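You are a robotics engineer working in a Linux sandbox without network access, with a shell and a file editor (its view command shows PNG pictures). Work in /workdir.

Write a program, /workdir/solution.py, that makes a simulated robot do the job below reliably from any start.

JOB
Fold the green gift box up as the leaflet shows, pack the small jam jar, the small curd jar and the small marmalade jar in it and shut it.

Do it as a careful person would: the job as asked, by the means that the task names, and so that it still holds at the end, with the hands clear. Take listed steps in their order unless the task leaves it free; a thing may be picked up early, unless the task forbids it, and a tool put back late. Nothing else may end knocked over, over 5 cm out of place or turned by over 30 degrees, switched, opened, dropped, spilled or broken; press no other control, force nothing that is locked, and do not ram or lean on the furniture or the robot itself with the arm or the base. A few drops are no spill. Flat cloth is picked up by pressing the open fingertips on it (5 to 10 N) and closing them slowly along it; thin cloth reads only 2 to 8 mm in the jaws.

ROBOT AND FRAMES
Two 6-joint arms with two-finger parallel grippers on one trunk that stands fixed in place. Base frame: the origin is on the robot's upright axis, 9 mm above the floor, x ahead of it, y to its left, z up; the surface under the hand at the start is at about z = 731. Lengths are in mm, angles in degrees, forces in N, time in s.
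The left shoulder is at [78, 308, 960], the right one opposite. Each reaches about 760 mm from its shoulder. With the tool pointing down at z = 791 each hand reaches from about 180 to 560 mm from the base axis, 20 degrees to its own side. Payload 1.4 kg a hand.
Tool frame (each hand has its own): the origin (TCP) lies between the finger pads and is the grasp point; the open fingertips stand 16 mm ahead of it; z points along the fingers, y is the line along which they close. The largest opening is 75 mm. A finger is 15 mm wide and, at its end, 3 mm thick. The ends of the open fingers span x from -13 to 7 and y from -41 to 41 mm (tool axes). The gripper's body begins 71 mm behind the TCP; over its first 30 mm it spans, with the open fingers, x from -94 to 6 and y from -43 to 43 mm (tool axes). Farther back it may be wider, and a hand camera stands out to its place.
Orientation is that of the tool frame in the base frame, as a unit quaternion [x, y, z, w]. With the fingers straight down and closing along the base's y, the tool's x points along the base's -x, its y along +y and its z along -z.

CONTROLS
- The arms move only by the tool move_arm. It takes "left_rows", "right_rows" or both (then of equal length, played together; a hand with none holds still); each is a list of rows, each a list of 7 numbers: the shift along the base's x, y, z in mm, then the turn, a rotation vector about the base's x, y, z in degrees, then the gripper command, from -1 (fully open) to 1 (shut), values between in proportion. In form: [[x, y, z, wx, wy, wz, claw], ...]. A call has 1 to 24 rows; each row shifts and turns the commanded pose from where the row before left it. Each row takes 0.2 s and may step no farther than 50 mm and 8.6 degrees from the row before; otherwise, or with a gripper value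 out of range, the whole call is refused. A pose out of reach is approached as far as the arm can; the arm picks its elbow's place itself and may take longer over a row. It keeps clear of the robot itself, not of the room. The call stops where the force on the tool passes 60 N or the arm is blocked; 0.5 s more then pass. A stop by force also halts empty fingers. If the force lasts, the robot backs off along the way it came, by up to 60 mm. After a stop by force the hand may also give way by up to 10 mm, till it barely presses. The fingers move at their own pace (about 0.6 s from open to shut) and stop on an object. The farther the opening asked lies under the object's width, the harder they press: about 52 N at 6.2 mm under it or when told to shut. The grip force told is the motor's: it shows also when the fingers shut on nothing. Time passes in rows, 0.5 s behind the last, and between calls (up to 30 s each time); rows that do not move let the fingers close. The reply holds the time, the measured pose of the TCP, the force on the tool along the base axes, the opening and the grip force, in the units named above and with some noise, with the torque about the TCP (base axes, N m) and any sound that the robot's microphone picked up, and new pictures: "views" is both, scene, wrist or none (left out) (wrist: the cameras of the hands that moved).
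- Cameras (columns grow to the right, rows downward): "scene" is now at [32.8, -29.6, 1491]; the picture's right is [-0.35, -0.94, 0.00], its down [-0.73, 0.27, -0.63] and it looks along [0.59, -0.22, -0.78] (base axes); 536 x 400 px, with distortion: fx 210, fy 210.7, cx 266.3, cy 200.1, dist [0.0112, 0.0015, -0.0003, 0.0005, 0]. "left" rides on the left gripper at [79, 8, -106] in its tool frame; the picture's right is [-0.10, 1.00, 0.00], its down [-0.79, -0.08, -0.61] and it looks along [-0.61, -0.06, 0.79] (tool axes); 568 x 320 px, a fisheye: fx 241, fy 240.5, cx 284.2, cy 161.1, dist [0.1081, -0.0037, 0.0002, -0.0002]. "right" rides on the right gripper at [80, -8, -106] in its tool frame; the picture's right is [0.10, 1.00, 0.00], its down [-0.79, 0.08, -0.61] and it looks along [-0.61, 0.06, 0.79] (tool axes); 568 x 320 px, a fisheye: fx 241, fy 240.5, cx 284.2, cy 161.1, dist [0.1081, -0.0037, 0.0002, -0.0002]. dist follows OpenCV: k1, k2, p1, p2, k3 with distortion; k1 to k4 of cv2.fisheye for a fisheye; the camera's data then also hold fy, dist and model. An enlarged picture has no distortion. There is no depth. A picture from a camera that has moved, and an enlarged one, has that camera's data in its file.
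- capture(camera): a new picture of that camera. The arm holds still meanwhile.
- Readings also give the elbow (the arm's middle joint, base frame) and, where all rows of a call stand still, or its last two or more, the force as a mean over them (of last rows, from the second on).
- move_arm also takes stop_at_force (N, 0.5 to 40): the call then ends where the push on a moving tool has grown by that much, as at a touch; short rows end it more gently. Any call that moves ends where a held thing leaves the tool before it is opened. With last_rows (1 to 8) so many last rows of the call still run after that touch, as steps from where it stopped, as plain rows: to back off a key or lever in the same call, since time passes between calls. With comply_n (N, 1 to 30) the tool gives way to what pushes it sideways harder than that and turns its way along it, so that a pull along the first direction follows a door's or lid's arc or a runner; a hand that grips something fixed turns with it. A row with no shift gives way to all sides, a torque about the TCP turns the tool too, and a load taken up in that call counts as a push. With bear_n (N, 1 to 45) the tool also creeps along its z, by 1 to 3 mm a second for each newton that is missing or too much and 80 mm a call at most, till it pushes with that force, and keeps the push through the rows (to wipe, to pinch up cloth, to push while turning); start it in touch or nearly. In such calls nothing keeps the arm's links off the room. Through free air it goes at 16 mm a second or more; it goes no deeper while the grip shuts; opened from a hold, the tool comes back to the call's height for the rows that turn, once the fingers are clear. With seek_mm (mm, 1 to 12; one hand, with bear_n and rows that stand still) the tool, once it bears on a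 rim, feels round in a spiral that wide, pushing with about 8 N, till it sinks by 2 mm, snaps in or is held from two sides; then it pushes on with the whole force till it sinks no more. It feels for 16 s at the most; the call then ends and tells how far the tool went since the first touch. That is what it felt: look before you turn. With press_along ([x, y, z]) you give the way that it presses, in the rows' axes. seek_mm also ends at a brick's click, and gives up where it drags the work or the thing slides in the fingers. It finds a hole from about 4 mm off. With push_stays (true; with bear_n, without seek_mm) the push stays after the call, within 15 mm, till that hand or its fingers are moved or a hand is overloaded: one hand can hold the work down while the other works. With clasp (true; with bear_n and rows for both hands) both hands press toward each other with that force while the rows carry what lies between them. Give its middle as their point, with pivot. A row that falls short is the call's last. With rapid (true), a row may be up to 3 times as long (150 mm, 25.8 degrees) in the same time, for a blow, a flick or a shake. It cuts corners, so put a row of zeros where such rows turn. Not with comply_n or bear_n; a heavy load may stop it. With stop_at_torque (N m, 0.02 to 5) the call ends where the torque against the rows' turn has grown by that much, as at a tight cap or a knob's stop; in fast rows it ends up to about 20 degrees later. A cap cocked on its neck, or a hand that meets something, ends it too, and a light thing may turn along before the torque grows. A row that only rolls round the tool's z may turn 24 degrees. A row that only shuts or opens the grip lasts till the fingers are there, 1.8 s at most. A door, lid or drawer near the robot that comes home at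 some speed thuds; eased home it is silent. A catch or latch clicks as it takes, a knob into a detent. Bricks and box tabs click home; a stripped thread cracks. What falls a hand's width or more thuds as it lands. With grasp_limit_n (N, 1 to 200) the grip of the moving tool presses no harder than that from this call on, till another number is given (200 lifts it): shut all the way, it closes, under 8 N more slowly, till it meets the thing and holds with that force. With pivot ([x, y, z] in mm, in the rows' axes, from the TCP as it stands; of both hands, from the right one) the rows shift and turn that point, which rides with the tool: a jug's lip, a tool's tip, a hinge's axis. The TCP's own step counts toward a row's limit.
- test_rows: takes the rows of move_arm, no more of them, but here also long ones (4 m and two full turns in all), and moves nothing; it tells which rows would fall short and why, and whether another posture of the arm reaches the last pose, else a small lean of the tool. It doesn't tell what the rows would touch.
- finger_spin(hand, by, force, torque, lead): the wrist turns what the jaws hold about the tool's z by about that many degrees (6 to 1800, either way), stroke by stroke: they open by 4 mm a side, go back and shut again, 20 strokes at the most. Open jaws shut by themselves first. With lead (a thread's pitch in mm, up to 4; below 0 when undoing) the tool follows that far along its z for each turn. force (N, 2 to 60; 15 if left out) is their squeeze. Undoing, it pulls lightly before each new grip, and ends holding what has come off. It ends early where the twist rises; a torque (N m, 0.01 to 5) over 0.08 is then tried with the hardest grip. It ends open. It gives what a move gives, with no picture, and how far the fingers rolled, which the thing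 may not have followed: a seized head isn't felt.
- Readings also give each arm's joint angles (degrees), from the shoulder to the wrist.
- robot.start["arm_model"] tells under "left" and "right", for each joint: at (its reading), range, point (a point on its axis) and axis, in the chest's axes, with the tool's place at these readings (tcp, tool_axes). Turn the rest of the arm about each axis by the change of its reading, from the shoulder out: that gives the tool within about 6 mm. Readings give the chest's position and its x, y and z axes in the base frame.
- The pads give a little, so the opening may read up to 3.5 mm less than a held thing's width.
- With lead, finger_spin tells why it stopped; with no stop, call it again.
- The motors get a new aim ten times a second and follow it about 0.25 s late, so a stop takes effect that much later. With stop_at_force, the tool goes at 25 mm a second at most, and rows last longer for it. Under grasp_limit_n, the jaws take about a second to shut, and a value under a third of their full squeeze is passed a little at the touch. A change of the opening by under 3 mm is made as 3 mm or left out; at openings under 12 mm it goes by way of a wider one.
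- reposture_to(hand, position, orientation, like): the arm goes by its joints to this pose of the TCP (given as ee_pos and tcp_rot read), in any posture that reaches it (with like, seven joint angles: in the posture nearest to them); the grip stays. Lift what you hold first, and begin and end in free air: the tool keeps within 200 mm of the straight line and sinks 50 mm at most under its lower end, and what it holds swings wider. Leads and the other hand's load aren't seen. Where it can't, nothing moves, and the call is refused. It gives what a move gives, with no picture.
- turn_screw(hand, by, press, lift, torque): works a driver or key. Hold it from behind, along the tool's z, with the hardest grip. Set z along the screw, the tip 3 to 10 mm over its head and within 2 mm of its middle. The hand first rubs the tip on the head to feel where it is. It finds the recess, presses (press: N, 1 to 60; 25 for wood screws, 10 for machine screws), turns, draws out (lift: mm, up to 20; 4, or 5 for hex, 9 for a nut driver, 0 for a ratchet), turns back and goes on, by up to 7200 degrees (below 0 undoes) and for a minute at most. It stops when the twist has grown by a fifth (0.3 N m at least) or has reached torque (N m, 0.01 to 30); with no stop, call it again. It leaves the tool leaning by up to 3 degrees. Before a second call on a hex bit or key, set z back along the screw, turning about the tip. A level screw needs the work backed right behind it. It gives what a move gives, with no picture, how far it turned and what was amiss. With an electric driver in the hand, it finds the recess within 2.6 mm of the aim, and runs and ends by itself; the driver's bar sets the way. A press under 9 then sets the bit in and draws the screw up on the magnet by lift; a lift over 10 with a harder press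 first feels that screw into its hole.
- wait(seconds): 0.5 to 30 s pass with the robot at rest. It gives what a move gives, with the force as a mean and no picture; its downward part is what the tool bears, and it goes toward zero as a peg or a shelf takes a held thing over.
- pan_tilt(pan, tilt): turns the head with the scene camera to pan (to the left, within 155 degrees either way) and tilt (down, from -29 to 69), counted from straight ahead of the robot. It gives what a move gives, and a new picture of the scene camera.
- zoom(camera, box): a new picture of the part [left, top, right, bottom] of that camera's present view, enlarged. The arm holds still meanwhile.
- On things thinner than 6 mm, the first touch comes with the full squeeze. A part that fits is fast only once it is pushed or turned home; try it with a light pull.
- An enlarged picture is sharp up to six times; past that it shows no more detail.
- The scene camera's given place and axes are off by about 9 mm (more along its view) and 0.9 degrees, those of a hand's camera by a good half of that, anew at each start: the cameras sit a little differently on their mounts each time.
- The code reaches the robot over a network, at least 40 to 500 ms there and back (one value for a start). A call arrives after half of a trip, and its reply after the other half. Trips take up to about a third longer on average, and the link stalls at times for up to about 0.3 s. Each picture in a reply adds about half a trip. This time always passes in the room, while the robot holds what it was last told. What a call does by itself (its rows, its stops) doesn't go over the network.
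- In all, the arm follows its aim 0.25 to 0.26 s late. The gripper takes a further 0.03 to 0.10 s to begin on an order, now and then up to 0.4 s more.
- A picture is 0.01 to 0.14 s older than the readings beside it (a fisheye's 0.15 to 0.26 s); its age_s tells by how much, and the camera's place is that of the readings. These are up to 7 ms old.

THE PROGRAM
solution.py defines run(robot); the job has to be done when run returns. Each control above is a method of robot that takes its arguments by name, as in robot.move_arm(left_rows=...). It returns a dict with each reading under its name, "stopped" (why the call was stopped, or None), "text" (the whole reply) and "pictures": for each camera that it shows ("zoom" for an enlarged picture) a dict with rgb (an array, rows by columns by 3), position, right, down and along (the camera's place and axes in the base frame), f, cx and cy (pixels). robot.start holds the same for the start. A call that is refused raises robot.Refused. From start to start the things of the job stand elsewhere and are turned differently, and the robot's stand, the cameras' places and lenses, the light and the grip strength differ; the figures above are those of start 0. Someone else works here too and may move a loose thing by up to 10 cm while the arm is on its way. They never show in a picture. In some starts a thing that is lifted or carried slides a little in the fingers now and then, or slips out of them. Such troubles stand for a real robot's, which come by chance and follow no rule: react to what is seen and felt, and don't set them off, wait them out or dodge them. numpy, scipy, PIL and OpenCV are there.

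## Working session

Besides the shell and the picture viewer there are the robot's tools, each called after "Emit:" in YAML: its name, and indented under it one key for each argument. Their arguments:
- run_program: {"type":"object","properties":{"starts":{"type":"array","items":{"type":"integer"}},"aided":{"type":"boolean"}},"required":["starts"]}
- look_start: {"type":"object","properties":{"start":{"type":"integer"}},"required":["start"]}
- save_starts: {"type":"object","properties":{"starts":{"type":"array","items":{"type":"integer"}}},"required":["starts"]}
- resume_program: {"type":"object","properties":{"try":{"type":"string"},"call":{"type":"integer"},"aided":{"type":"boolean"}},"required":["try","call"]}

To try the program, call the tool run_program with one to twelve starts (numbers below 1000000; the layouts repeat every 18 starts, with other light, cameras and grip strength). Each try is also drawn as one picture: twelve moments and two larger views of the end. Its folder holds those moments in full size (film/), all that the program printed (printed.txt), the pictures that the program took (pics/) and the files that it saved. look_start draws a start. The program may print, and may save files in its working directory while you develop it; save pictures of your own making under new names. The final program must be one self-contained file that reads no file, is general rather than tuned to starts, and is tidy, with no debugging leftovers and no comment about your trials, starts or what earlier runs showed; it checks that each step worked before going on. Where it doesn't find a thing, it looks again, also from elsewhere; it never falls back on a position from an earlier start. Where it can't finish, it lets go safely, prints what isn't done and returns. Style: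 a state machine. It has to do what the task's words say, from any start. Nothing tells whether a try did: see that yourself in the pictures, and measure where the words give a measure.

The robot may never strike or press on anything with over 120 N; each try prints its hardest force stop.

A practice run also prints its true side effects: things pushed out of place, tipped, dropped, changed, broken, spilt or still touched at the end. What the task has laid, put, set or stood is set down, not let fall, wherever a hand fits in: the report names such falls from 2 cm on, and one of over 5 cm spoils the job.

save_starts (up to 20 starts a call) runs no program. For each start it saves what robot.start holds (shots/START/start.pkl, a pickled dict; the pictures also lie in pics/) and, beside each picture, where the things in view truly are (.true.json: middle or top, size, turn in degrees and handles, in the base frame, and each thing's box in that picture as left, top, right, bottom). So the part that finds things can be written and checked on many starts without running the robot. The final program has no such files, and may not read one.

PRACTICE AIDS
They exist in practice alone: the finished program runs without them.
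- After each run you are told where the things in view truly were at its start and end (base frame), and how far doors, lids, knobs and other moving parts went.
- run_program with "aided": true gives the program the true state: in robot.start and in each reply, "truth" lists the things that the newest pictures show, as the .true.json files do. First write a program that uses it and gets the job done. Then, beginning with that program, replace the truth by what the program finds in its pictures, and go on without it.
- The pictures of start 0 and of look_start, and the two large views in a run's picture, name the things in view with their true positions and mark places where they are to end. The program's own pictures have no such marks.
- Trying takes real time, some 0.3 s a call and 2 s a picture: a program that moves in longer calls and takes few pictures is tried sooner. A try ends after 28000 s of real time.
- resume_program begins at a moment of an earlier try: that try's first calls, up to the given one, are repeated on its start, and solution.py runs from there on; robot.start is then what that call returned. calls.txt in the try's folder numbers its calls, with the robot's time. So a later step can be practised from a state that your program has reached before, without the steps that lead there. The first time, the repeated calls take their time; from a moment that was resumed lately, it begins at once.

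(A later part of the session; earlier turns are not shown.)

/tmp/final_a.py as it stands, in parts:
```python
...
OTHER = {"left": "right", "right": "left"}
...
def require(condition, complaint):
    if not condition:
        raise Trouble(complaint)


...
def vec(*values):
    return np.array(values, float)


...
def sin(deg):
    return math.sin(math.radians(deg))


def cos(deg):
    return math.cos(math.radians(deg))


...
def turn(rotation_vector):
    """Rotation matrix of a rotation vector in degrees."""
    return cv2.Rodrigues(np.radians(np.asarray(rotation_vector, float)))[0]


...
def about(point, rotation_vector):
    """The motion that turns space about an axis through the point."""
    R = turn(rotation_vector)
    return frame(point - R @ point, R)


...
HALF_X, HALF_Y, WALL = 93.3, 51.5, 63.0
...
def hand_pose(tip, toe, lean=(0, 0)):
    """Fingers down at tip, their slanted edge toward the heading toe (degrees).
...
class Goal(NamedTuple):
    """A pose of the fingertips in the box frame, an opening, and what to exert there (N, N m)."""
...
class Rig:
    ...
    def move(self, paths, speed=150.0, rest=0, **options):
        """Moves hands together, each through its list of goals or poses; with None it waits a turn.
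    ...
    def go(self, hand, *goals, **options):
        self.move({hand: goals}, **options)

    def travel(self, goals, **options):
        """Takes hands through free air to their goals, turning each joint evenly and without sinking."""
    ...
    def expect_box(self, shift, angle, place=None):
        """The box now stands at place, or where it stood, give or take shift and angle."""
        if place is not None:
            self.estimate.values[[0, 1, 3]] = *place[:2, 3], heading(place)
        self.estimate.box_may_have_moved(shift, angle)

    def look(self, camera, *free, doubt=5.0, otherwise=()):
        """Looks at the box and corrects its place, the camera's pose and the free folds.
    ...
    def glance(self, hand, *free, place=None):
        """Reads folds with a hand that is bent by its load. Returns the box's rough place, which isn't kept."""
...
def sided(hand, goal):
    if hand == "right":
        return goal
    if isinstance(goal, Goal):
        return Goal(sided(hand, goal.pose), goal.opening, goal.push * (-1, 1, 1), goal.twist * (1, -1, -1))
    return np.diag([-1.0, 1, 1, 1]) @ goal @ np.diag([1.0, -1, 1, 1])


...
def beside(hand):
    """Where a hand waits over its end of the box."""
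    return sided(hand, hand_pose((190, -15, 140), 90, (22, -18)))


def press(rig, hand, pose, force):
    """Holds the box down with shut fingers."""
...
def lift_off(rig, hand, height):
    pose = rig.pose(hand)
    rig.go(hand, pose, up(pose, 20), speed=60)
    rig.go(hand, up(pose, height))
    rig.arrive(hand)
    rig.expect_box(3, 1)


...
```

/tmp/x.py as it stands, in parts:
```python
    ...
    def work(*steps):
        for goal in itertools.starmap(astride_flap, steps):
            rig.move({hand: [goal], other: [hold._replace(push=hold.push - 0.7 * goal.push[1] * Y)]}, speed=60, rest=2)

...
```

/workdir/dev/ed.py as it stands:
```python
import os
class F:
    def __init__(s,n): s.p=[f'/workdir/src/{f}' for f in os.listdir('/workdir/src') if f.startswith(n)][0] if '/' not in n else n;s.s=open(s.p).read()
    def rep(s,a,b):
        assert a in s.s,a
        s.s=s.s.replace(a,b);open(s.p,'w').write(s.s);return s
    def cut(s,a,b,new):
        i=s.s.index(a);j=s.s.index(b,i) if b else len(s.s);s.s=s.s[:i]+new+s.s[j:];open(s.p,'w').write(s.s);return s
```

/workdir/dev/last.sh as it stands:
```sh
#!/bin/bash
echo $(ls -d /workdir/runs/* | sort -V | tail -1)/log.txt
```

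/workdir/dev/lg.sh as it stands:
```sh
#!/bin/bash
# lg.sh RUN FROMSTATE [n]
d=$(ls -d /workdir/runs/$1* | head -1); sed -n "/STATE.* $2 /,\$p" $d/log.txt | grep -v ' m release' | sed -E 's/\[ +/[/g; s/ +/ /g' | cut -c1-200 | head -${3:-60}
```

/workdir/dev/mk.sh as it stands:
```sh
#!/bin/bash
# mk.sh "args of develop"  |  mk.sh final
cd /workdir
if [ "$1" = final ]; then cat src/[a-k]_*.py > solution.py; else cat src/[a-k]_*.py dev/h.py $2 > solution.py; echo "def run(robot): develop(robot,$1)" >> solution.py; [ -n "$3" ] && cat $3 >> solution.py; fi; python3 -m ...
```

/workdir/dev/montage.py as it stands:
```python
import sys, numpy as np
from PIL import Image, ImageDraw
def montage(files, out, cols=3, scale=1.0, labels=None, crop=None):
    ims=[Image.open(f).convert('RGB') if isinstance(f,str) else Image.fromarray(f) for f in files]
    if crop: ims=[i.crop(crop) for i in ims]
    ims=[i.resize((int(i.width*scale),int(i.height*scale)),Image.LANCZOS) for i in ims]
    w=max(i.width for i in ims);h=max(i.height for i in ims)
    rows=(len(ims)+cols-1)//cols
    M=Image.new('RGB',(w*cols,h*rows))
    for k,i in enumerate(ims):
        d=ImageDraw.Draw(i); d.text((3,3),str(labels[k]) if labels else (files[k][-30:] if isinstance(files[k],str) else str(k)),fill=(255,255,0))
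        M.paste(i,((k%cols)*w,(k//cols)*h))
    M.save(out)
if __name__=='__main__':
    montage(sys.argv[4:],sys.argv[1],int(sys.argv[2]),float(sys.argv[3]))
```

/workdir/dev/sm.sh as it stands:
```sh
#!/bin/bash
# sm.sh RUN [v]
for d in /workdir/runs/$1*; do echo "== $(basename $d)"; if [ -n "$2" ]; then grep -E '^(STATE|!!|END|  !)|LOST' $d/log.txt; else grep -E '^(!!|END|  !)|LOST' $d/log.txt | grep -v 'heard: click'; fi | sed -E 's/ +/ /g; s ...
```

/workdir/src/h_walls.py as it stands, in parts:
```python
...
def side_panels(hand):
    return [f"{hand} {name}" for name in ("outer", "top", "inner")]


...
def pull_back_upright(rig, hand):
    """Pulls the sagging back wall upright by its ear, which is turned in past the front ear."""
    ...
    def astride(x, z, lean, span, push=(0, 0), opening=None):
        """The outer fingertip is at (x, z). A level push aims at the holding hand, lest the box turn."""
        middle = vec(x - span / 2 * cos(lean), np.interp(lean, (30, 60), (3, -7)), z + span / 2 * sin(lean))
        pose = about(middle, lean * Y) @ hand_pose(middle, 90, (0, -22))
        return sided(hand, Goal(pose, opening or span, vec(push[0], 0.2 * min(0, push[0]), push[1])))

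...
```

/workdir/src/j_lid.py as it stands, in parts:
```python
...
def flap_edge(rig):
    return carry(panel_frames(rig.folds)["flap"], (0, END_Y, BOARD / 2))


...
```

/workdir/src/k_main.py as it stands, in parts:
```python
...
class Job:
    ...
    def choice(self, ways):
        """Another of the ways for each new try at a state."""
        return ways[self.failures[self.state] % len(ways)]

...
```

```bash
cd /workdir && for f in runs/14[0-9]*/log.txt runs/15*/log.txt runs/16[01]*/log.txt; do a=$(grep -E 'look tuck_flap|(look|LOST) glance|tuck the flap' <(sed -n '/STATE.* TUCK /,$p' $f) | sed -E 's/.*look tuck_flap.* (lid=\S+ flap=\S+).*/[\1/; s/.*look glance.* (lid=\S+ flap=\S+).*/-> \1]/; s/.*LOST.*/LOST]/; s/.*tuck the flap in: (.{22}).*/FAIL \1/' | tr '\n' ' '); [ -n "$a" ] && echo "$(basename $(dirname $f)) $a"; done | sed 's/lid=//g; s/flap=//g; s/_start/ /'
```

```text
140 75 [41/41 69/69 -> 52/55 116/119] 
140 77 [44/46 64/64 LOST] FAIL the box doesn't look a FAIL the box doesn't look a [49/51 50/50 LOST] FAIL the box doesn't look a FAIL the box doesn't look a 
140 80 [40/41 67/66 -> 50/51 114/113] 
140 88 [40/41 70/69 -> 49/53 115/116] 
140 89 [39/40 68/68 -> 48/52 116/115] 
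140 93 [42/43 68/68 -> 49/52 112/120] 
143 100 [39/40 67/67 -> 51/53 117/115] 
143 91 [35/35 68/67 -> 48/51 120/116] 
143 94 [38/40 67/66 -> 50/54 110/114] 
143 96 [40/41 67/66 -> 51/54 109/115] 
143 98 [39/41 70/69 -> 48/52 119/116] 
146 101 [44/44 58/58 -> 66/67 93/92] FAIL the flap wouldn't pass [44/44 58/58 -> 67/68 87/87] FAIL the flap wouldn't pass [44/44 59/58 -> 65/67 94/93] FAIL the flap wouldn't pass [45/44 58/58 -> 64/65 89/88] FAIL the flap wouldn't pass 
146 103 [38/39 69/68 -> 49/53 113/114] 
146 104 [39/40 69/68 -> 50/53 115/116] 
146 76 [40/40 69/68 -> 53/56 114/112] 
146 95 [40/41 67/66 -> 52/57 112/108] 
146 97 [35/35 69/68 -> 51/52 117/115] 
156 95 [38/38 68/67 -> 51/54 116/112] 
160 106 [41/42 68/67 -> 52/56 115/113] 
160 107 [41/42 69/68 -> 49/52 118/115] 
160 108 [38/40 68/67 -> 49/54 110/115] 
160 109 [40/40 67/67 -> 50/52 115/112] 
160 110 [40/41 67/67 -> 50/53 115/113] 
160 111 [41/41 68/67 -> 49/52 119/116] 
160 112 [42/43 69/69 -> 51/54 117/116] 
160 113 [40/41 65/65 -> 51/53 110/109] 
160 114 [42/42 68/67 -> 52/56 115/113] 
160 115 [42/43 70/70 -> 53/56 117/118] 
160 116 [41/42 68/68 -> 49/51 118/115] 
161 101 [43/42 66/66 -> 55/59 110/106] 
161 105 [41/41 67/66 -> 52/54 116/115] 
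161 117 [40/42 68/67 -> 48/51 111/116] 
161 118 [40/41 66/66 -> 49/53 113/114] 
161 119 [41/41 66/66 -> 48/52 117/113] 
161 120 [43/44 70/70 -> 51/54 118/117] 
161 121 [42/42 68/68 -> 52/53 116/116] 
161 122 [37/36 67/66 -> 51/52 119/115] 
161 76 [38/38 66/66 -> 55/56 112/110] 
161 77 [40/41 63/63 -> 61/62 110/97] FAIL the flap has stayed ou [50/51 57/57 -> 70/70 91/91] FAIL the flap wouldn't pass [51/51 64/64 -> 52/69 110/93] FAIL the flap has stayed ou [51/53 54/54 -> 70/71 92/90] FAIL the flap wouldn't pass 
161 97 [41/42 69/68 -> 51/54 117/116] 
```

```bash
cd /workdir && grep -n "glance" src/*.py && python3 - <<'E'
import sys
sys.path.insert(0,'dev')
from ed import F
F('j_').rep('''firmness=0.1)
    rig.folds.update(lid=low + 11, flap=110)
    with contextlib.suppress(Trouble):
        rig.glance(hand, "lid", "flap")
    require(flap_edge(rig)[1] > -HALF_Y, "the flap wouldn't pass inside the front wall")
''','''firmness=job.choice((0.1, 0.18)))
    rig.folds.update(lid=low + 10, flap=112)
    rig.glance(hand, "lid", "flap", otherwise=[dict(lid=68, flap=85)])
    require(rig.folds["lid"] < 60 and flap_edge(rig)[1] > -HALF_Y, "the flap wouldn't pass inside the front wall")
''')
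F('e_').rep('''    def glance(self, hand, *free, place=None):''','''    def glance(self, hand, *free, place=None, otherwise=()):''')
F('e_').rep('''self.look(hand, *free, doubt=8)''','''self.look(hand, *free, doubt=8, otherwise=otherwise)''')
E
dev/lg.sh 161_start59 RIGHT_ROLL 84; cat src/g_plan.py | sed -n '95,220p'
```

```text
src/e_rig.py:334:    def glance(self, hand, *free, place=None):
src/g_plan.py:204:            seen = rig.glance("left", place=held_place())
src/j_lid.py:233:        rig.glance(hand, "lid", "flap")
    price: float


STYLES = Style(17, 0.42, 0.2, 0), Style(27, 0.5, 0.2, 12), Style(27, 0.5, 1, 30), Style(38, 0.7, 0.2, 35)


def can_glide(table, pair, first, last, style):
    """Whether the fingers get the blank from place to place.

    One that is pushed ahead of its wrist would wedge, and the notch doesn't keep the other one in its corner.
    """
    tips, notched = [], any(spot[0] == 0 for spot, _ in pair)
    for hand, (spot, _) in zip(HANDS, pair):
        pose = gliding(hand, last, spot)
        tips.append(pose[:3, 3])
        if (joint_margin(hand, pose) < 4 or pose[2, 2] > -cos(style.lean) or pose[0, 3] < 245
                or table.margin(tips[-1]) < 20 or table.leaflet_gap(carry(pose, HAND_CORNERS)).min() < 10):
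            return False
        levers = tip_levers(hand, joints_for(hand, pose))[0]
        sinking, step = (levers[:, 2] / STIFFNESS) @ levers, carry(last, (*spot, 0)) - carry(first, (*spot, 0))
        length = np.linalg.norm(step)
        if (sinking @ step > sinking[2] * (style.wedge * length + 1)
                or notched and np.sign(spot[0]) * step @ last[:3, 0] > style.pull * length + 1):
            return False
    return tips[0][1] - tips[1][1] > 215


class Slide(NamedTuple):
    remaining: float
    corners: dict
    path: list


def remoteness(place, target):
    return math.hypot(*vec(*offset(place, target)) * (1, 4))


def possible_slides(table, blank, target, style):
    """For the straight way, and for ways that pass nearer to the robot, the slide that gets farthest."""
    least_margin = min(45, table.margin(carry(blank, BALANCE)) - 1)
    for detour in (0, 25, 60, 120):
        path, slides = blank_path(table, blank, shifted(target, -detour, 0, 0)), []
        for pair in CORNER_PAIRS:
            for count, (first, last) in enumerate(zip([blank] + path, path), 1):
                if table.margin(carry(last, BALANCE)) < least_margin or not can_glide(table, pair, first, last, style):
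                    break
                slides.append(Slide(remoteness(last, target), dict(zip(HANDS, pair)), path[:count]))
        if slides:
            yield min(slides, key=lambda slide: slide.remaining)


def best_slide(table, blank, target):
    """The slide that promises most together with the next one; None if none gets nearer."""
    best, least = None, math.inf
    for style in STYLES:
        for slide in possible_slides(table, blank, target, style) if least > style.price else ():
            if slide.remaining < remoteness(blank, target) - 8:
                after = [following.remaining for following in possible_slides(table, slide.path[-1], target, style)]
                prospect = min(after + [slide.remaining]) + 0.2 * slide.remaining + style.price
                if prospect < least:
                    best, least = slide, prospect
    return best


def spanned_by(a, b):
    """The frame on the table midway between two points, with x along them."""
    return frame((*(a + b) / 2, 0), turn(math.degrees(math.atan2(*(b - a)[::-1])) * Z))


def slide_blank(rig, corners, path):
    def pose(hand, place, seated):
        return inverse(rig.box) @ gliding(hand, place, corners[hand][seated])

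    rig.travel({hand: Goal(up(pose(hand, rig.box, 0), 70), 0) for hand in HANDS})
    for hand in HANDS:
        rig.look(hand)
    require(offset(rig.box, path[0])[0] < 30, "the blank has moved")
    path[0] = rig.box
    rig.move({hand: [up(pose(hand, rig.box, 0), 12)] for hand in HANDS})
    rig.settle(*HANDS, tolerance=3)
    rig.move({hand: [Goal(pose(hand, rig.box, 0), push=-3 * Z)] for hand in HANDS}, speed=40)

    floor, drag = {hand: -rig.lag(hand)[2] for hand in HANDS}, dict.fromkeys(HANDS, 2.0)

    def glide(place, ways):
        """Each finger learns from its lag how hard the table drags at it."""
        goals = {}
        for hand, way in ways.items():
            seated = pose(hand, place, 1)
            inward = unit((seated - pose(hand, place, 0))[:3, 3]) + unit((pose(OTHER[hand], place, 1) - seated)[:3, 3])
            down = 2.8 - 0.8 * (rig.box[0, :3] @ way)
            goals[hand] = [Goal(up(seated, floor[hand]), push=drag[hand] * way + 0.75 * inward - down * Z)]
        rig.move(goals, speed=60)
        for hand, way in ways.items():
            drag[hand] = np.clip(drag[hand] + 0.09 * rig.lag(hand) @ way, 0.2, 7)

    def held_place():
        tips = spanned_by(*(rig.pose(hand)[:2, 3] for hand in HANDS))
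        return rig.box @ tips @ inverse(spanned_by(*(corners[hand][1] for hand in HANDS)))

    places = path[:1] + [between(a, b, share) for a, b in zip(path, path[1:]) for share in (0.5, 1)]
    for count, place in enumerate(places, 1):
        steps = {hand: (pose(hand, place, 1) - rig.goal[hand].pose)[:3, 3] * (1, 1, 0) for hand in HANDS}
        ways = {hand: step / max(3, np.linalg.norm(step)) for hand, step in steps.items()}
        for _ in range(4):
            glide(place, ways)
            if max(rig.lag(hand) @ ways[hand] for hand in HANDS) < (4 if place is places[-1] else 10):
                break
        if count % 4 == 0 and place is not places[-1]:
            seen = rig.glance("left", place=held_place())
            require(remoteness(seen, held_place()) < 45, "a finger has lost its corner")
    place = held_place()
    rig.move({hand: [rig.pose(hand), up(rig.pose(hand), 15), up(rig.pose(hand), 80)] for hand in HANDS})
    rig.expect_box(10, 4, place)
    for hand in HANDS:
        rig.look(hand)


def place_blank(job):
    rig, target = job.rig, job.plan.sideways
    for _ in range(6):
        slide = remoteness(rig.box, target) > 22 and best_slide(job.table, rig.box, target)
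        if not slide:
            break
        slide_blank(rig, slide.corners, slide.path)
    require(remoteness(rig.box, target) < 50, "the blank doesn't slide to its place")
```

```bash
cd /workdir && dev/sm.sh 161_start59 v | tail -22; dev/lg.sh 161_start59 LEFT_ROLL 76 | grep -vE 'pull_back|pinch_front' | sed -E 's/ w[0-9.]+//g'
```

```text
STATE 409 SIDES box 406 -5 -86 lt=38 li=65 ro=26 lo=52 rfe=89 lfe=89
STATE 409 LEFT_ROLL box 406 -5 -86 lt=38 li=65 ro=26 lo=52 rfe=89 lfe=89
!! roll the left side wall in: the left hand has missed the card.
STATE 426 RECOVER box 406 -5 -85 li=65 lt=38 lid=-36 lbe=78 lfe=84 flap=8 lo=43 back=83 front=84
STATE 429 TURN box 406 -5 -85 lt=38 li=65 ro=28 rfe=89 lo=43 lfe=84
STATE 429 SIDES box 406 -5 -85 lt=38 li=65 ro=28 rfe=89 lo=43 lfe=84
STATE 429 LEFT_ROLL box 406 -5 -85 lt=38 li=65 ro=28 rfe=89 lo=43 lfe=84
 443 LOST pull_back_upright #103 [(2, 253), (35, 361)] box 410 -47 -95 t45 ro=43 lfe=84 li=64 rfe=89 rbe=86 lt=17 front=83 lo=42 lbe=68
!! roll the left side wall in: the box doesn't look as it should.
STATE 451 RECOVER box 410 -69 -96 t46 lfe=84 li=64 lt=17 rfe=89 lo=43 front=83 ro=34 lbe=68 rbe=86
 454 LOST search_box #105 [(37, 473), (42, 519), (40, 495), (32, 431), (42, 510), (36, 471), (40, 518), (42, 507), (32, 431), (44, 508)] box 410 -69 -96 t46 ro=34 rfe=89 
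!! find the box again: the box doesn't look as it should.
STATE 460 RECOVER box 410 -69 -96 t46 rfe=89 ro=34 rbe=86
 463 LOST search_box #115 [(23, 438), (31, 424), (25, 449), (21, 333), (25, 449), (20, 362), (29, 429), (26, 399), (23, 359), (26, 399)] box 410 -69 -96 t46 ro=34 rfe=89 
!! find the box again: the box doesn't look as it should.
STATE 469 RECOVER box 410 -69 -96 t46 rfe=89 ro=34 rbe=86 front=83
 472 LOST search_box #125 [(27, 81), (28, 91), (24, 77), (24, 77), (28, 91), (24, 75), (29, 92), (24, 75), (24, 75), (29, 92)] box 410 -69 -96 t46 ro=34 rfe=89 rbe=86 fro
!! find the box again: the box doesn't look as it should.
STATE 478 RECOVER box 410 -69 -96 t46 rfe=89 ro=34 rbe=86
 481 LOST search_box #135 [(70, 222), (67, 207), (69, 208), (49, 160), (49, 160), (70, 221), (68, 212), (56, 175), (49, 161), (49, 161)] box 410 -69 -96 t46 ro=34 rfe=89 
!! find the box again: the box doesn't look as it should.
END 487 None box 410 -69 -96 t46 rfe=89 ro=34 rbe=86 cpu 304
STATE 368 LEFT_ROLL box 416 -5 -88 rfe=89 lt=3 front=85 rbe=87 ro=36 lo=37 lfe=89 lbe=80
 369 m finish_side L[-190 -16 155] lag[0 1 0] F[-1 0 1] R[188 -13 156] lag[2 -2 -1] F[0 0 0]
 380 m let_go L[-96 22 33] lag[2 0 0] F[0 0 0]
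 381 m let_go L[-96 1 123] lag[3 1 0] F[0 0 1]
 383 m roll_side L[-244 -6 128] lag[2 0 1] F[2 1 -1]
 384 m roll_side L[-190 -7 37] lag[0 0 -1] F[1 0 -1]
 389 m hold_front R[49 -63 36] lag[-4 9 4] F[0 1 -14]
 390 look roll_side l #86 173/205 err[3.6 4.3] -0.8 front=86/88 back=82/82 lo=36/36 lt=2/3 li=-1/1 ro=35/26
 391 m roll_side L[-78 -11 54] lag[0 9 5] F[2 1 -5] R[48 -64 35] lag[-3 10 4] F[0 0 -13]
 392 look roll_side l #88 195/241 err[0. 3.4] -0.2 lbe=80/90 lo=90/90 lt=68/64 li=15/17 ro=34/26
 393 m roll_side L[-80 -4 9] lag[0 7 4] F[0 0 -3] R[47 -61 35] lag[-2 7 4] F[1 0 -12]
 394 m roll_side L[-90 -1 9] lag[0 4 5] F[-1 0 3] R[47 -62 35] lag[-2 8 4] F[1 0 -12]
 395 m roll_side L[-95 -2 7] lag[5 5 4] F[-7 0 -9] R[49 -61 35] lag[-4 7 5] F[4 0 -12]
 396 m roll_side L[-100 -2 6] lag[6 5 -1] F[-8 1 -9] R[50 -61 34] lag[-5 7 5] F[5 0 -12]
 397 m roll_side L[-90 3 88] lag[0 0 2] F[0 0 2] R[48 -61 35] lag[-3 7 4] F[1 0 -12]
 398 look require_rolled l #89 202/242 err[-0.7 4.2] -0.1 lo=52/52 lt=36/38 li=67/65 ro=33/26
!! Trying to roll the left side wall in: the left outer panel stands at 52 degrees.
STATE 406 RECOVER box 406 -5 -86 rfe=89 li=65 front=85 rbe=87 ro=26 lt=38 lfe=89
 407 m search_box L[-452 -125 240] lag[2 0 0] F[0 0 0] R[428 -184 239] lag[-1 0 1] F[0 0 3]
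 409 look search_box s #91 463/518 err[-1.6 2.4] -0.6 back=78 lo=53/52 lt=34/38 li=66/65
STATE 409 TURN box 406 -5 -86 lt=38 li=65 ro=26 lo=52 rfe=89 lfe=89
STATE 409 SIDES box 406 -5 -86 lt=38 li=65 ro=26 lo=52 rfe=89 lfe=89
STATE 409 LEFT_ROLL box 406 -5 -86 lt=38 li=65 ro=26 lo=52 rfe=89 lfe=89
 410 m finish_side L[-190 -16 153] lag[0 1 2] F[1 0 -1] R[190 -13 155] lag[0 -2 0] F[-1 0 -1]
!! Trying to roll the left side wall in: the left hand has missed the card.
STATE 426 RECOVER box 406 -5 -85 li=65 lt=38 lid=-36 lbe=78 lfe=84 flap=8 lo=43 back=83 front=84
 427 m search_box L[-452 -128 241] lag[1 1 -1] F[0 0 -1] R[426 -183 239] lag[2 2 1] F[0 0 0]
 429 look search_box s #97 456/495 err[-1.8 2.3] -1.3 lo=44/43 lt=36/38 li=65/65
STATE 429 TURN box 406 -5 -85 lt=38 li=65 ro=28 rfe=89 lo=43 lfe=84
STATE 429 SIDES box 406 -5 -85 lt=38 li=65 ro=28 rfe=89 lo=43 lfe=84
STATE 429 LEFT_ROLL box 406 -5 -85 lt=38 li=65 ro=28 rfe=89 lo=43 lfe=84
 430 m finish_side L[-190 -13 154] lag[0 -2 1] F[1 0 -1] R[192 -14 155] lag[-2 -1 0] F[-2 1 -2]
 441 m let_go L[-92 32 37] lag[1 -1 -1] F[0 0 0]
 442 m let_go L[-92 9 126] lag[1 0 0] F[0 -1 2]
!! Trying to roll the left side wall in: the box doesn't look as it should.
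STATE 451 RECOVER box 410 -69 -96 t46 lfe=84 li=64 lt=17 rfe=89 lo=43 front=83 ro=34 lbe=68 rbe=86
 452 m search_box L[-452 -126 240] lag[0 1 0] F[0 0 0] R[427 -183 239] lag[-2 -1 1] F[0 -1 1]
 454 LOST search_box #105 [(37, 473), (42, 519), (40, 495), (32, 431), (42, 510), (36, 471), (40, 518), (42, 507), (32, 431), (44, 508)] box 410 -69 -96 t46 ro=34 rfe=89 rbe=86 front=83
!! Trying to find the box again: the box doesn't look as it should.
STATE 460 RECOVER box 410 -69 -96 t46 rfe=89 ro=34 rbe=86
 461 m search_box L[-52 -482 238] lag[1 0 2] F[0 0 0] R[359 297 241] lag[1 0 -1] F[0 0 -1]
 463 LOST search_box #115 [(23, 438), (31, 424), (25, 449), (21, 333), (25, 449), (20, 362), (29, 429), (26, 399), (23, 359), (26, 399)] box 410 -69 -96 t46 ro=34 rfe=89 rbe=86 front=83
```

```bash
cd /workdir && ls runs | tail -60 | tr '\n' ' '; for r in runs/15[0-9]_* runs/16[234]*; do if grep -q '>.*lt=' $r/log.txt || grep -q '>.*rt=' $r/log.txt; then echo "== $r"; diff <(sed -n '/^def roll_side/,/^def lock_side/p' src/h_walls.py) <(sed -n '/^def roll_side/,/^def lock_side/p' $r/solution.py) | grep '^>' | cut -c1-140; grep -A1 'm roll_side' $r/log.txt | grep '>' | grep -oE ' [lr][ti]=[0-9]+' | tr -d '\n'; echo; fi; done
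```

```text
146_start76 146_start95 146_start97 146_start99 147_start99 148_start95 149_start95 150_start0 151_start95 152_start95 153_start95 154_start95 155_start95 156_start95 157_start103 158_start103 159_start103 160_start105 160_start106 160_start107 160_start108 160_start109 160_start110 160_start111 160_start112 160_start113 160_start114 160_start115 160_start116 161_start101 161_start105 161_start117 161_start118 161_start119 161_start120 161_start121 161_start122 161_start59 161_start76 161_start77 161_start97 162_start59 163_start59 164_start59 165_start123 165_start124 165_start125 165_start126 165_start127 165_start128 165_start129 165_start130 165_start131 165_start132 165_start133 165_start134 166_start124 166_start134 167_start77 168_start77 == runs/151_start95

== runs/152_start95

== runs/153_start95

== runs/154_start95

== runs/155_start95

== runs/156_start95

== runs/157_start103

== runs/158_start103

== runs/159_start103

== runs/162_start59
>     work([(95, 54, 40, 26, (-1.5, -6)), (95, 52, 32, 23, (-1.2, -10))], speed=60, rest=1)
>     work([(95, 45, 14, 27, (-1, -7)), (95, 28, 4, 29, (-1, -5)), (95, 13, -3, 30, (-1, -3.5))], speed=60, rest=2)
 lt=3 lt=3
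== runs/163_start59
>     work([(95, 50, 40, 34, (-4, -6)), (95, 52, 34, 25, (-4.5, -9))], speed=60, rest=2)
>     work([(95, 46, 24, 23, (-3, -10))], speed=60, rest=2)
>     work([(95, 42, 14, 27, (-1, -7)), (95, 28, 4, 29, (-1, -5)), (95, 13, -3, 30, (-1, -3.5))], speed=60, rest=2)
 lt=3 lt=3 lt=65 li=14 lt=72 li=56 li=88 lt=71 li=93 lt=70 li=112 lt=68 li=112 lt=68 li=110 lt=71 li=64 lt=40
== runs/164_start59
>     work([(96, 47, 62, 56, (-1.5, -0.5)), (96, 50, 64, 32, (-1.5, -0.5))], speed=60, rest=1)
>     work([(95, 49, 48, 31, (-3.8, -6))], speed=60, rest=1)
>     work([(95, 49, 32, 28, (-1.8, -9))], speed=60, rest=1)
>     work([(95, 45, 14, 28, (-1, -7)), (95, 28, 4, 29, (-1, -5)), (95, 13, -3, 30, (-1, -3.5))], speed=60, rest=2)
 lt=3 lt=3 lt=65 li=20 lt=41 li=9 lt=67 li=29 lt=74 li=55 li=87 lt=75 li=110 lt=70 li=109 lt=71 li=107 lt=73 lt=72 li=107 lt=72 li=107grep: runs/150_start0/log.txt: No such file or directory
grep: runs/150_start0/log.txt: No such file or directory
```

```bash
cd /workdir && cp src/h_walls.py /tmp/h_old.py && python3 - <<'E'
import sys
sys.path.insert(0,'dev')
from ed import F
F('h_').rep('''    work([(95, 13, -3, 22, (-1, -1)), (95, 14, -2, 10, (0, 0), 8)], rest=2)
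    work([(95, 12, -3, 10, (6, -10), 8)], speed=60, rest=2)
''','''    work([(95, 30, -3, 22, (-1, 0))], rest=2)
    work([(95, 30, -2, 10, (0, 0), 5)], rest=2)
    work([(95, 28, -3, 10, (4, -10), 5)], speed=60, rest=2)
    work([(95, 20, -3, 10, (6, -20), 5)], speed=60, rest=2)
    work([(95, 12, -3, 10, (6, -28), 5)], speed=60, rest=2)
''')
E
echo "TRACE.update(roll_side='left')" > /tmp/x.py; dev/mk.sh "resume=('161_start59',368),until='RIGHT_ROLL',most=1" /tmp/x.py; cat > dev/rl.sh <<'E'
#!/bin/bash
sed -n '/look roll_side/,$p' $(dev/last.sh) | sed -E 's/\[ +/[/g; s/ +/ /g; s/ (rw|lw|lid|flap|lfe|rfe|lbe|rbe)=[-0-9/]+//g; s/ R\[[45][0-9] -.*$//; s/ L\[-[45][0-9] -[56][^R]*//' | grep -vE 'm (lift_off|release|let_go|search_box)' | cut -c1-150
E
chmod +x dev/rl.sh
```

```text
(no output)
```

Emit:
resume_program:
  try: "161_start59"
  call: 368
  aided: true

```text
start 59: the program ran to its end; ended at 666 s after 52 calls; force stops 0; side effects: none; picture: runs/169_start59/film.png
truly, at the start (base frame, mm): green gift box middle [425.0, 128.0, 737.0], turned 39.0 degrees; small jam jar middle [357.0, 434.0, 755.0], turned 6.0 degrees; green gift box inside top [422.0, 131.0, 738.0], turned 39.0 degrees; small curd jar middle [539.0, 411.0, 755.0], turned 66.0 degrees; small marmalade jar middle [448.0, -106.0, 755.0], turned -112.0 degrees; green gift box left inner wall middle [274.0, 7.0, 737.0], turned to -0.0 degrees (shut 90.0, open 0.0); green gift box left wall top middle [300.0, 28.0, 737.0], turned to -0.0 degrees (shut 90.0, open 0.0); green gift box left outer wall middle [327.0, 50.0, 737.0], turned to -0.0 degrees (shut 90.0, open 0.0); green gift box left front ear middle [388.0, -6.0, 737.0], turned to -0.0 degrees (shut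 90.0, open 0.0); green gift box lid middle [321.0, 256.0, 737.0], turned to -0.0 degrees (shut 90.0, open 0.0); green gift box right lid wing middle [403.0, 322.0, 737.0], turned to 0.0 degrees (shut 90.0, open 0.0); green gift box tuck flap middle [273.0, 317.0, 737.0], turned to -0.0 degrees (shut 90.0, open 0.0); green gift box left back ear middle [286.0, 121.0, 737.0], turned to 0.0 degrees (shut 90.0, open 0.0); green gift box back wall middle [372.0, 193.0, 737.0], turned to -0.0 degrees (shut 90.0, open 0.0); green gift box right back ear middle [461.0, 262.0, 737.0], turned to 0.0 degrees (shut 90.0, open 0.0); green gift box left lid wing middle [240.0, 190.0, 737.0], turned to 0.0 degrees (shut 90.0, open 0.0)
truly, at the end (base frame, mm): green gift box middle [405.0, -5.0, 737.0], turned -85.0 degrees; small jam jar middle [357.0, 434.0, 755.0], turned 6.0 degrees; green gift box inside top [409.0, -5.0, 738.0], turned -85.0 degrees; small curd jar middle [539.0, 411.0, 755.0], turned 66.0 degrees; small marmalade jar middle [626.0, -274.0, 755.0], turned -137.0 degrees; green gift box right front ear middle [381.0, -98.0, 769.0], turned to 89.2 degrees (shut 90.0, open 0.0); green gift box front wall middle [351.0, -10.0, 768.0], turned to 84.6 degrees (shut 90.0, open 0.0); green gift box left inner wall middle [397.0, 98.0, 805.0], turned to 65.9 degrees (shut 90.0, open 0.0); green gift box right back ear middle [446.0, -94.0, 770.0], turned to 86.7 degrees (shut 90.0, open 0.0); green gift box right wall top middle [417.0, -158.0, 767.0], turned to 1.1 degrees (shut 90.0, open 0.0); green gift box right inner wall middle [420.0, -187.0, 784.0], turned to 1.2 degrees (shut 90.0, open 0.0); green gift box right outer wall middle [415.0, -127.0, 751.0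], turned to 27.0 degrees (shut 90.0, open 0.0); green gift box right lid wing middle [510.0, -102.0, 834.0], turned to 0.0 degrees (shut 90.0, open 0.0); green gift box left lid wing middle [493.0, 107.0, 834.0], turned to -1.3 degrees (shut 90.0, open 0.0); green gift box left wall top middle [394.0, 126.0, 790.0], turned to 39.6 degrees (shut 90.0, open 0.0); green gift box lid middle [502.0, 2.0, 834.0], turned to -36.0 degrees (shut 90.0, open 0.0)
truly, parts that move: green gift box left inner wall turns from 90 (shut) to 0 (open) degrees: -0 at the start, -0 to 112.8 on the way, 65.9 at the end; green gift box left wall top turns from 90 (shut) to 0 (open) degrees: -0 at the start, -0 to 70.2 on the way, 39.6 at the end; green gift box left outer wall turns from 90 (shut) to 0 (open) degrees: -0 at the start, -0 to 90.4 on the way, 51.8 at the end; green gift box left front ear turns from 90 (shut) to 0 (open) degrees: -0 at the start, -75.2 to 172 on the way, 89.2 at the end; green gift box lid turns from 90 (shut) to 0 (open) degrees: -0 at the start, -57.4 to 6.4 on the way, -36 at the end; green gift box right lid wing turns from 90 (shut) to 0 (open) degrees: 0 at the start, 0 to 0.1 on the way, 0 at the end; green gift box tuck flap turns from 90 (shut) to 0 (open) degrees: -0 at the start, -0 to 24.6 on the way, 7.6 at the end; green gift box left back ear turns from 90 (shut) to 0 (open) degrees: 0 at the start, -36.9 to 155.2 on the way, 79.6 at the end
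Trying to roll the left side wall in: the left outer panel stands at 52 degrees.
```

```bash
cd /workdir && dev/rl.sh
```

```text
 392 look roll_side l #3 164/215 err[4.3 3.7] -1.3 front=89/88 back=83/82 lo=38/36 lt=0/3 li=-2/1
 393 m roll_side L[-79 -11 53] lag[1 9 5] F[2 1 -4] w51.5
 > 394 box 405 -5 -85 lt=65 lo=90 li=18 front=88 ro=27
 395 look roll_side l #5 178/222 err[-1.5 3.6] -0.8 lo=90/90 lt=68/65 li=15/18
 396 m roll_side L[-80 -3 9] lag[0 6 3] F[0 1 -3] w28.6
 > 397 box 405 -5 -85 li=94 lo=90 lt=69 front=87 ro=27 back=81
 398 m roll_side L[-83 -1 26] lag[-1 4 3] F[1 0 2] w21.0
 > 399 box 405 -5 -86 t1 li=99 lo=90 lt=67 front=88 ro=27 back=81
 400 m roll_side L[-90 1 29] lag[0 2 1] F[0 0 1] w8.7
 > 401 box 405 -6 -86 li=113 lo=90 lt=67 front=86 ro=27 back=81
 402 m roll_side L[-93 1 27] lag[3 2 1] F[-4 1 -10] w8.7
 > 403 box 405 -5 -86 li=113 lo=90 lt=67 front=86 ro=27 back=81
 404 m roll_side L[-97 -1 25] lag[7 4 -5] F[-6 2 -25] w8.7
 > 405 box 405 -5 -86 li=113 lo=90 lt=67 front=86 ro=27 back=81
 406 m roll_side L[-99 -1 4] lag[9 4 8] F[-6 0 -26] w9.0
 > 407 box 405 -6 -86 lo=90 li=111 lt=69 front=86 ro=27 back=81
 408 m roll_side L[-99 2 6] lag[5 1 -1] F[-8 1 -8] w17.4
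 > 409 box 405 -5 -85 lo=90 li=110 lt=70 front=86 ro=27 back=81
 410 m roll_side L[-89 1 93] lag[-1 2 -3] F[0 1 0] w30.5
 > 411 box 405 -5 -85 li=66 front=86 lt=40 lo=52 ro=27
 412 look require_rolled l #6 212/222 err[-1.3 3. ] -0.8 lo=52/52 lt=37/40 li=68/66
!! Trying to roll the left side wall in: the left outer panel stands at 52 degrees.
END 420 State.RECOVER box 405 -5 -85 front=85 li=66 ro=27 lt=40 cpu 21
```

```bash
cd /workdir && cp /tmp/h_old.py src/h_walls.py && python3 - <<'E'
import sys
sys.path.insert(0,'dev')
from ed import F
f=F('h_')
f.cut('''    def astride(x, z, lean, span''','''    def work(steps, **options):''','')
F('h_').rep('''def roll_side(rig, hand):''','''def astride_side(hand, x, z, lean, span, push=(0, 0), opening=None):
    """The outer fingertip is at (x, z). A level push aims at the holding hand, lest the box turn."""
    middle = vec(x - span / 2 * cos(lean), np.interp(lean, (30, 60), (3, -7)), z + span / 2 * sin(lean))
    pose = about(middle, lean * Y) @ hand_pose(middle, 90, (0, -22))
    return sided(hand, Goal(pose, opening or span, vec(push[0], 0.2 * min(0, push[0]), push[1])))


def roll_side(rig, hand):''')
F('h_').rep('goals = [astride(*step) for step in steps]','goals = [astride_side(hand, *step) for step in steps]')
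F('h_').rep('''    rig.travel({hand: astride(255, 110, 55, 45)})
    rig.go(hand, astride(245, 22, 62, 40), astride(200, 18, 62, 40))
''','''    rig.travel({hand: astride_side(hand, 255, 110, 55, 45)})
    rig.go(hand, astride_side(hand, 245, 22, 62, 40), astride_side(hand, 200, 18, 62, 40))
''')
F('h_').rep('''def lock_side(rig, hand):''','''def roll_side_again(rig, hand):
    """For a wall that has sprung open: one hand bears on its top while the other pushes its inner half home."""
    other = OTHER[hand]

    def inside(x, z, push=0.0):
        return sided(hand, Goal(hand_pose((x, -3, z), 90, (np.interp(x, (-20, 60), (-17, -32)), -20)), 0, push * X))

    def bearing(inward, down):
        return astride_side(hand, 95, 42, 56, 26, (-inward, -down))

    rig.travel({hand: astride_side(hand, 215, 100, 55, 45), other: inside(-30, 130)})
    press(rig, other, inside(-20, 4).pose, 20)
    rig.go(hand, astride_side(hand, 185, 25, 62, 45))
    rig.look(hand, *side_panels(hand), doubt=4)
    rig.go(hand, *[astride_side(hand, *step) for step in (
        (135, 32, 64, 62), (115, 40, 64, 66, (-1, 0)), (96, 42, 60, 55, (-2, 0)))], bearing(2.5, 6), speed=60, rest=1)
    lift_off(rig, other, 20)
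    rig.move({hand: [bearing(2, 8), bearing(3, 10), bearing(5, 12)],
              other: [inside(40, 14), inside(65, 12, 1.5), inside(82, 11, 4)]}, speed=40, rest=1)
    rig.move({hand: [bearing(6, 18)], other: [inside(82, 11, 5)]}, speed=40, rest=2)
    rig.move({hand: [bearing(1, 10)], other: [inside(60, 16)]}, speed=60)
    rig.move({hand: [bearing(0, 0), astride_side(hand, 125, 55, 56, 40), beside(hand)],
              other: [inside(30, 30), inside(-20, 130), beside(other)]}, speed=100)
    rig.folds.update(zip(side_panels(hand), (90, 85, 95)))
    rig.expect_box(8, 4)


def lock_side(rig, hand):''')
F('h_').rep('''        if rig.folds[f"{hand} inner"] < 40 and rig.folds["back"] < 82:
            pull_back_upright(rig, hand)
        elif rig.folds["back"] < 74:
            pull_back_upright(rig, OTHER[hand])
        roll_side(rig, hand)
''','''        sprung = rig.folds[f"{hand} inner"] > 40
        if rig.folds["back"] < (74 if sprung else 82):
            pull_back_upright(rig, OTHER[hand] if sprung else hand)
        (roll_side_again if sprung else roll_side)(rig, hand)
''')
E
sed -n '/^def roll_side(/,/rig.travel/p' src/h_walls.py; echo "TRACE.update(roll_side_again='left')" > /tmp/x.py; dev/mk.sh "resume=('161_start59',368),until='RIGHT_ROLL',most=2" /tmp/x.py
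```

```text
def roll_side(rig, hand):
    """Rolls a raised side wall in between the open fingers, and slides its tab into the slot.

    Both fingers get under the wall before the other hand takes the front wall, whose ear may press it down.
    """
    other = OTHER[hand]

    def work(steps, **options):
        goals = [astride_side(hand, *step) for step in steps]
        rig.move({hand: goals, other: [hold._replace(push=hold.push - 0.6 * goal.push[0] * X) for goal in goals]},
                 **options)

    rig.travel({hand: astride_side(hand, 255, 110, 55, 45)})
```

Emit:
resume_program:
  try: "161_start59"
  call: 368
  aided: true

```text
start 59: the program ran to its end; ended at 749 s after 71 calls; force stops 0; side effects: none; picture: runs/170_start59/film.png
truly, at the start (base frame, mm): green gift box middle [425.0, 128.0, 737.0], turned 39.0 degrees; small jam jar middle [357.0, 434.0, 755.0], turned 6.0 degrees; green gift box inside top [422.0, 131.0, 738.0], turned 39.0 degrees; small curd jar middle [539.0, 411.0, 755.0], turned 66.0 degrees; small marmalade jar middle [448.0, -106.0, 755.0], turned -112.0 degrees; green gift box left inner wall middle [274.0, 7.0, 737.0], turned to -0.0 degrees (shut 90.0, open 0.0); green gift box left wall top middle [300.0, 28.0, 737.0], turned to -0.0 degrees (shut 90.0, open 0.0); green gift box left outer wall middle [327.0, 50.0, 737.0], turned to -0.0 degrees (shut 90.0, open 0.0); green gift box left front ear middle [388.0, -6.0, 737.0], turned to -0.0 degrees (shut 90.0, open 0.0); green gift box lid middle [321.0, 256.0, 737.0], turned to -0.0 degrees (shut 90.0, open 0.0); green gift box right lid wing middle [403.0, 322.0, 737.0], turned to 0.0 degrees (shut 90.0, open 0.0); green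 gift box tuck flap middle [273.0, 317.0, 737.0], turned to -0.0 degrees (shut 90.0, open 0.0); green gift box left back ear middle [286.0, 121.0, 737.0], turned to 0.0 degrees (shut 90.0, open 0.0); green gift box back wall middle [372.0, 193.0, 737.0], turned to -0.0 degrees (shut 90.0, open 0.0); green gift box right back ear middle [461.0, 262.0, 737.0], turned to 0.0 degrees (shut 90.0, open 0.0); green gift box left lid wing middle [240.0, 190.0, 737.0], turned to 0.0 degrees (shut 90.0, open 0.0)
truly, at the end (base frame, mm): green gift box middle [415.0, -13.0, 737.0], turned -80.0 degrees; small jam jar middle [357.0, 434.0, 755.0], turned 6.0 degrees; green gift box inside top [419.0, -12.0, 738.0], turned -80.0 degrees; small curd jar middle [539.0, 411.0, 755.0], turned 66.0 degrees; small marmalade jar middle [626.0, -274.0, 755.0], turned -137.0 degrees; green gift box left inner wall middle [398.0, 91.0, 806.0], turned to 64.5 degrees (shut 90.0, open 0.0); green gift box left lid wing middle [497.0, 107.0, 832.0], turned to -1.3 degrees (shut 90.0, open 0.0); green gift box left wall top middle [393.0, 118.0, 789.0], turned to 38.7 degrees (shut 90.0, open 0.0); green gift box left front ear middle [369.0, 71.0, 769.0], turned to 89.0 degrees (shut 90.0, open 0.0); green gift box left back ear middle [435.0, 86.0, 771.0], turned to 79.5 degrees (shut 90.0, open 0.0); green gift box lid middle [515.0, 4.0, 832.0], turned to -36.0 degrees (shut 90.0, open 0.0); green gift box left outer wall middle [396.0, 99.0, 761.0], turned to 50.6 degrees (shut 90.0, open 0.0); green gift box tuck flap middle [568.0, 13.0, 888.0], turned to 7.7 degrees (shut 90.0, open 0.0); green gift box front wall middle [362.0, -22.0, 768.0], turned to 84.4 degrees (shut 90.0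, open 0.0); green gift box back wall middle [472.0, -3.0, 768.0], turned to 78.6 degrees (shut 90.0, open 0.0); green gift box right inner wall middle [446.0, -192.0, 784.0], turned to 1.1 degrees (shut 90.0, open 0.0)
truly, parts that move: green gift box left inner wall turns from 90 (shut) to 0 (open) degrees: -0 at the start, -0 to 112.1 on the way, 64.5 at the end; green gift box left wall top turns from 90 (shut) to 0 (open) degrees: -0 at the start, -0 to 69.5 on the way, 38.7 at the end; green gift box left outer wall turns from 90 (shut) to 0 (open) degrees: -0 at the start, -0 to 90.4 on the way, 50.6 at the end; green gift box left front ear turns from 90 (shut) to 0 (open) degrees: -0 at the start, -0 to 90 on the way, 89 at the end; green gift box lid turns from 90 (shut) to 0 (open) degrees: -0 at the start, -36.2 to -0 on the way, -36 at the end; green gift box right lid wing turns from 90 (shut) to 0 (open) degrees: 0 at the start, 0 to 0 on the way, 0 at the end; green gift box tuck flap turns from 90 (shut) to 0 (open) degrees: -0 at the start, -0 to 7.7 on the way, 7.7 at the end; green gift box left back ear turns from 90 (shut) to 0 (open) degrees: 0 at the start, 0 to 91.4 on the way, 79.5 at the end
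Trying to roll the left side wall in: the left outer panel stands at 52 degrees.
Trying to roll the left side wall in: the left outer panel stands at 52 degrees.
```

```bash
cd /workdir && dev/rl.sh | tail -n +9
```

```text
 396 look require_rolled l #6 190/202 err[-1.2 3.2] -0.2 lo=52/52 lt=36/39 li=67/64
!! Trying to roll the left side wall in: the left outer panel stands at 52 degrees.
STATE 404 RECOVER box 408 -6 -86 front=85 li=64 ro=27 lt=39
 407 look search_box s #8 496/556 err[-1.2 1.6] -0.7 back=79 lo=53/51 lt=37/39 li=65/64
STATE 407 TURN box 408 -6 -86 lt=39 li=64 ro=27 lo=51
STATE 407 SIDES box 408 -6 -86 lt=39 li=64 ro=27 lo=51
STATE 407 LEFT_ROLL box 408 -6 -86 lt=39 li=64 ro=27 lo=51
 408 m finish_side L[-190 -15 156] lag[0 0 -1] F[2 1 -2] w44.2 R[191 -15 153] lag[-1 0 2] F[-1 0 -1] w16.5
 409 m roll_side_again L[-203 -6 118] lag[1 0 1] F[2 1 -1] w44.2 R[30 1 132] lag[0 -4 -2] F[0 1 -1] w0.0
 > 410 box 408 -6 -86 lt=39 li=64 front=85 back=81 lo=51
 411 m press R[19 -4 18] lag[1 1 0] F[-1 1 -1] w0.0
 412 look press r #13 176/225 err[-4.5 2.7] -0.7
 413 m press R[24 -7 4] lag[-4 4 0] F[-2 1 -6] w0.0
 414 m press R[27 -13 -3] lag[-7 10 7] F[-1 0 -21] w0.0
 415 m roll_side_again L[-176 -10 45] lag[1 3 0] F[4 2 -1] w44.2
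 > 416 box 408 -6 -86 front=85 lt=39 back=81 lo=51 li=64 ro=27
 417 look roll_side_again l #14 64/82 err[-2.9 6.3] -1.2 lo=52/51 lt=38/39 li=66/64
 418 m roll_side_again L[-87 -13 49] lag[0 7 4] F[2 0 -6] w28.3
 > 419 box 408 -6 -86 lt=49 lo=85 li=81 front=84 back=78 ro=27
 422 m roll_side_again L[-88 -13 49] lag[0 7 4] F[5 0 -12] w27.4 R[-54 -2 5] lag[-28 -1 6] F[-14 3 -8] w0.0
 > 423 box 412 -5 -83 t1 lt=41 lo=87 li=100 front=84 back=79
 424 m roll_side_again L[-88 -13 47] lag[1 8 6] F[6 -1 -17] w27.7 R[-54 -2 5] lag[-28 -1 6] F[-15 3 -8] w0.0
 > 425 box 412 -5 -83 lt=39 lo=88 li=102 front=84 back=79
 426 m roll_side_again L[-89 -12 49] lag[1 6 4] F[2 1 -9] w27.2 R[-50 -2 8] lag[-10 -1 8] F[1 -2 3] w0.0
 > 427 box 413 -5 -83 t2 lt=45 lo=87 li=94 front=84 back=79
 428 m roll_side_again L[-191 -15 141] lag[1 0 -1] F[0 0 0] w40.9 R[190 -16 138] lag[0 1 2] F[0 -1 2] w0.0
 > 429 box 415 -13 -81 lt=39 li=64 ro=27 lo=52
 430 m lock_side L[-85 0 75] lag[0 0 -1] F[1 0 -2] w0.0
 431 look require_rolled l #16 121/147 err[-3.5 1.5] -0.5 lo=52/51 lt=38/40 li=68/68
!! Trying to roll the left side wall in: the left outer panel stands at 52 degrees.
END 439 State.RECOVER box 415 -13 -80 li=64 lt=39 lo=51 front=84 back=79 cpu 65
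```

```bash
cd /workdir && P=runs/170_start59/pics; ls $P/*left.png | tail -9; python3 dev/montage.py view/m.png 2 1.2 $(ls $P/*left.png | tail -7 | head -4)
```

```text
runs/170_start59/pics/462_left.png
runs/170_start59/pics/469_left.png
runs/170_start59/pics/470_left.png
runs/170_start59/pics/472_left.png
runs/170_start59/pics/476_left.png
runs/170_start59/pics/478_left.png
runs/170_start59/pics/480_left.png
runs/170_start59/pics/482_left.png
runs/170_start59/pics/485_left.png
```

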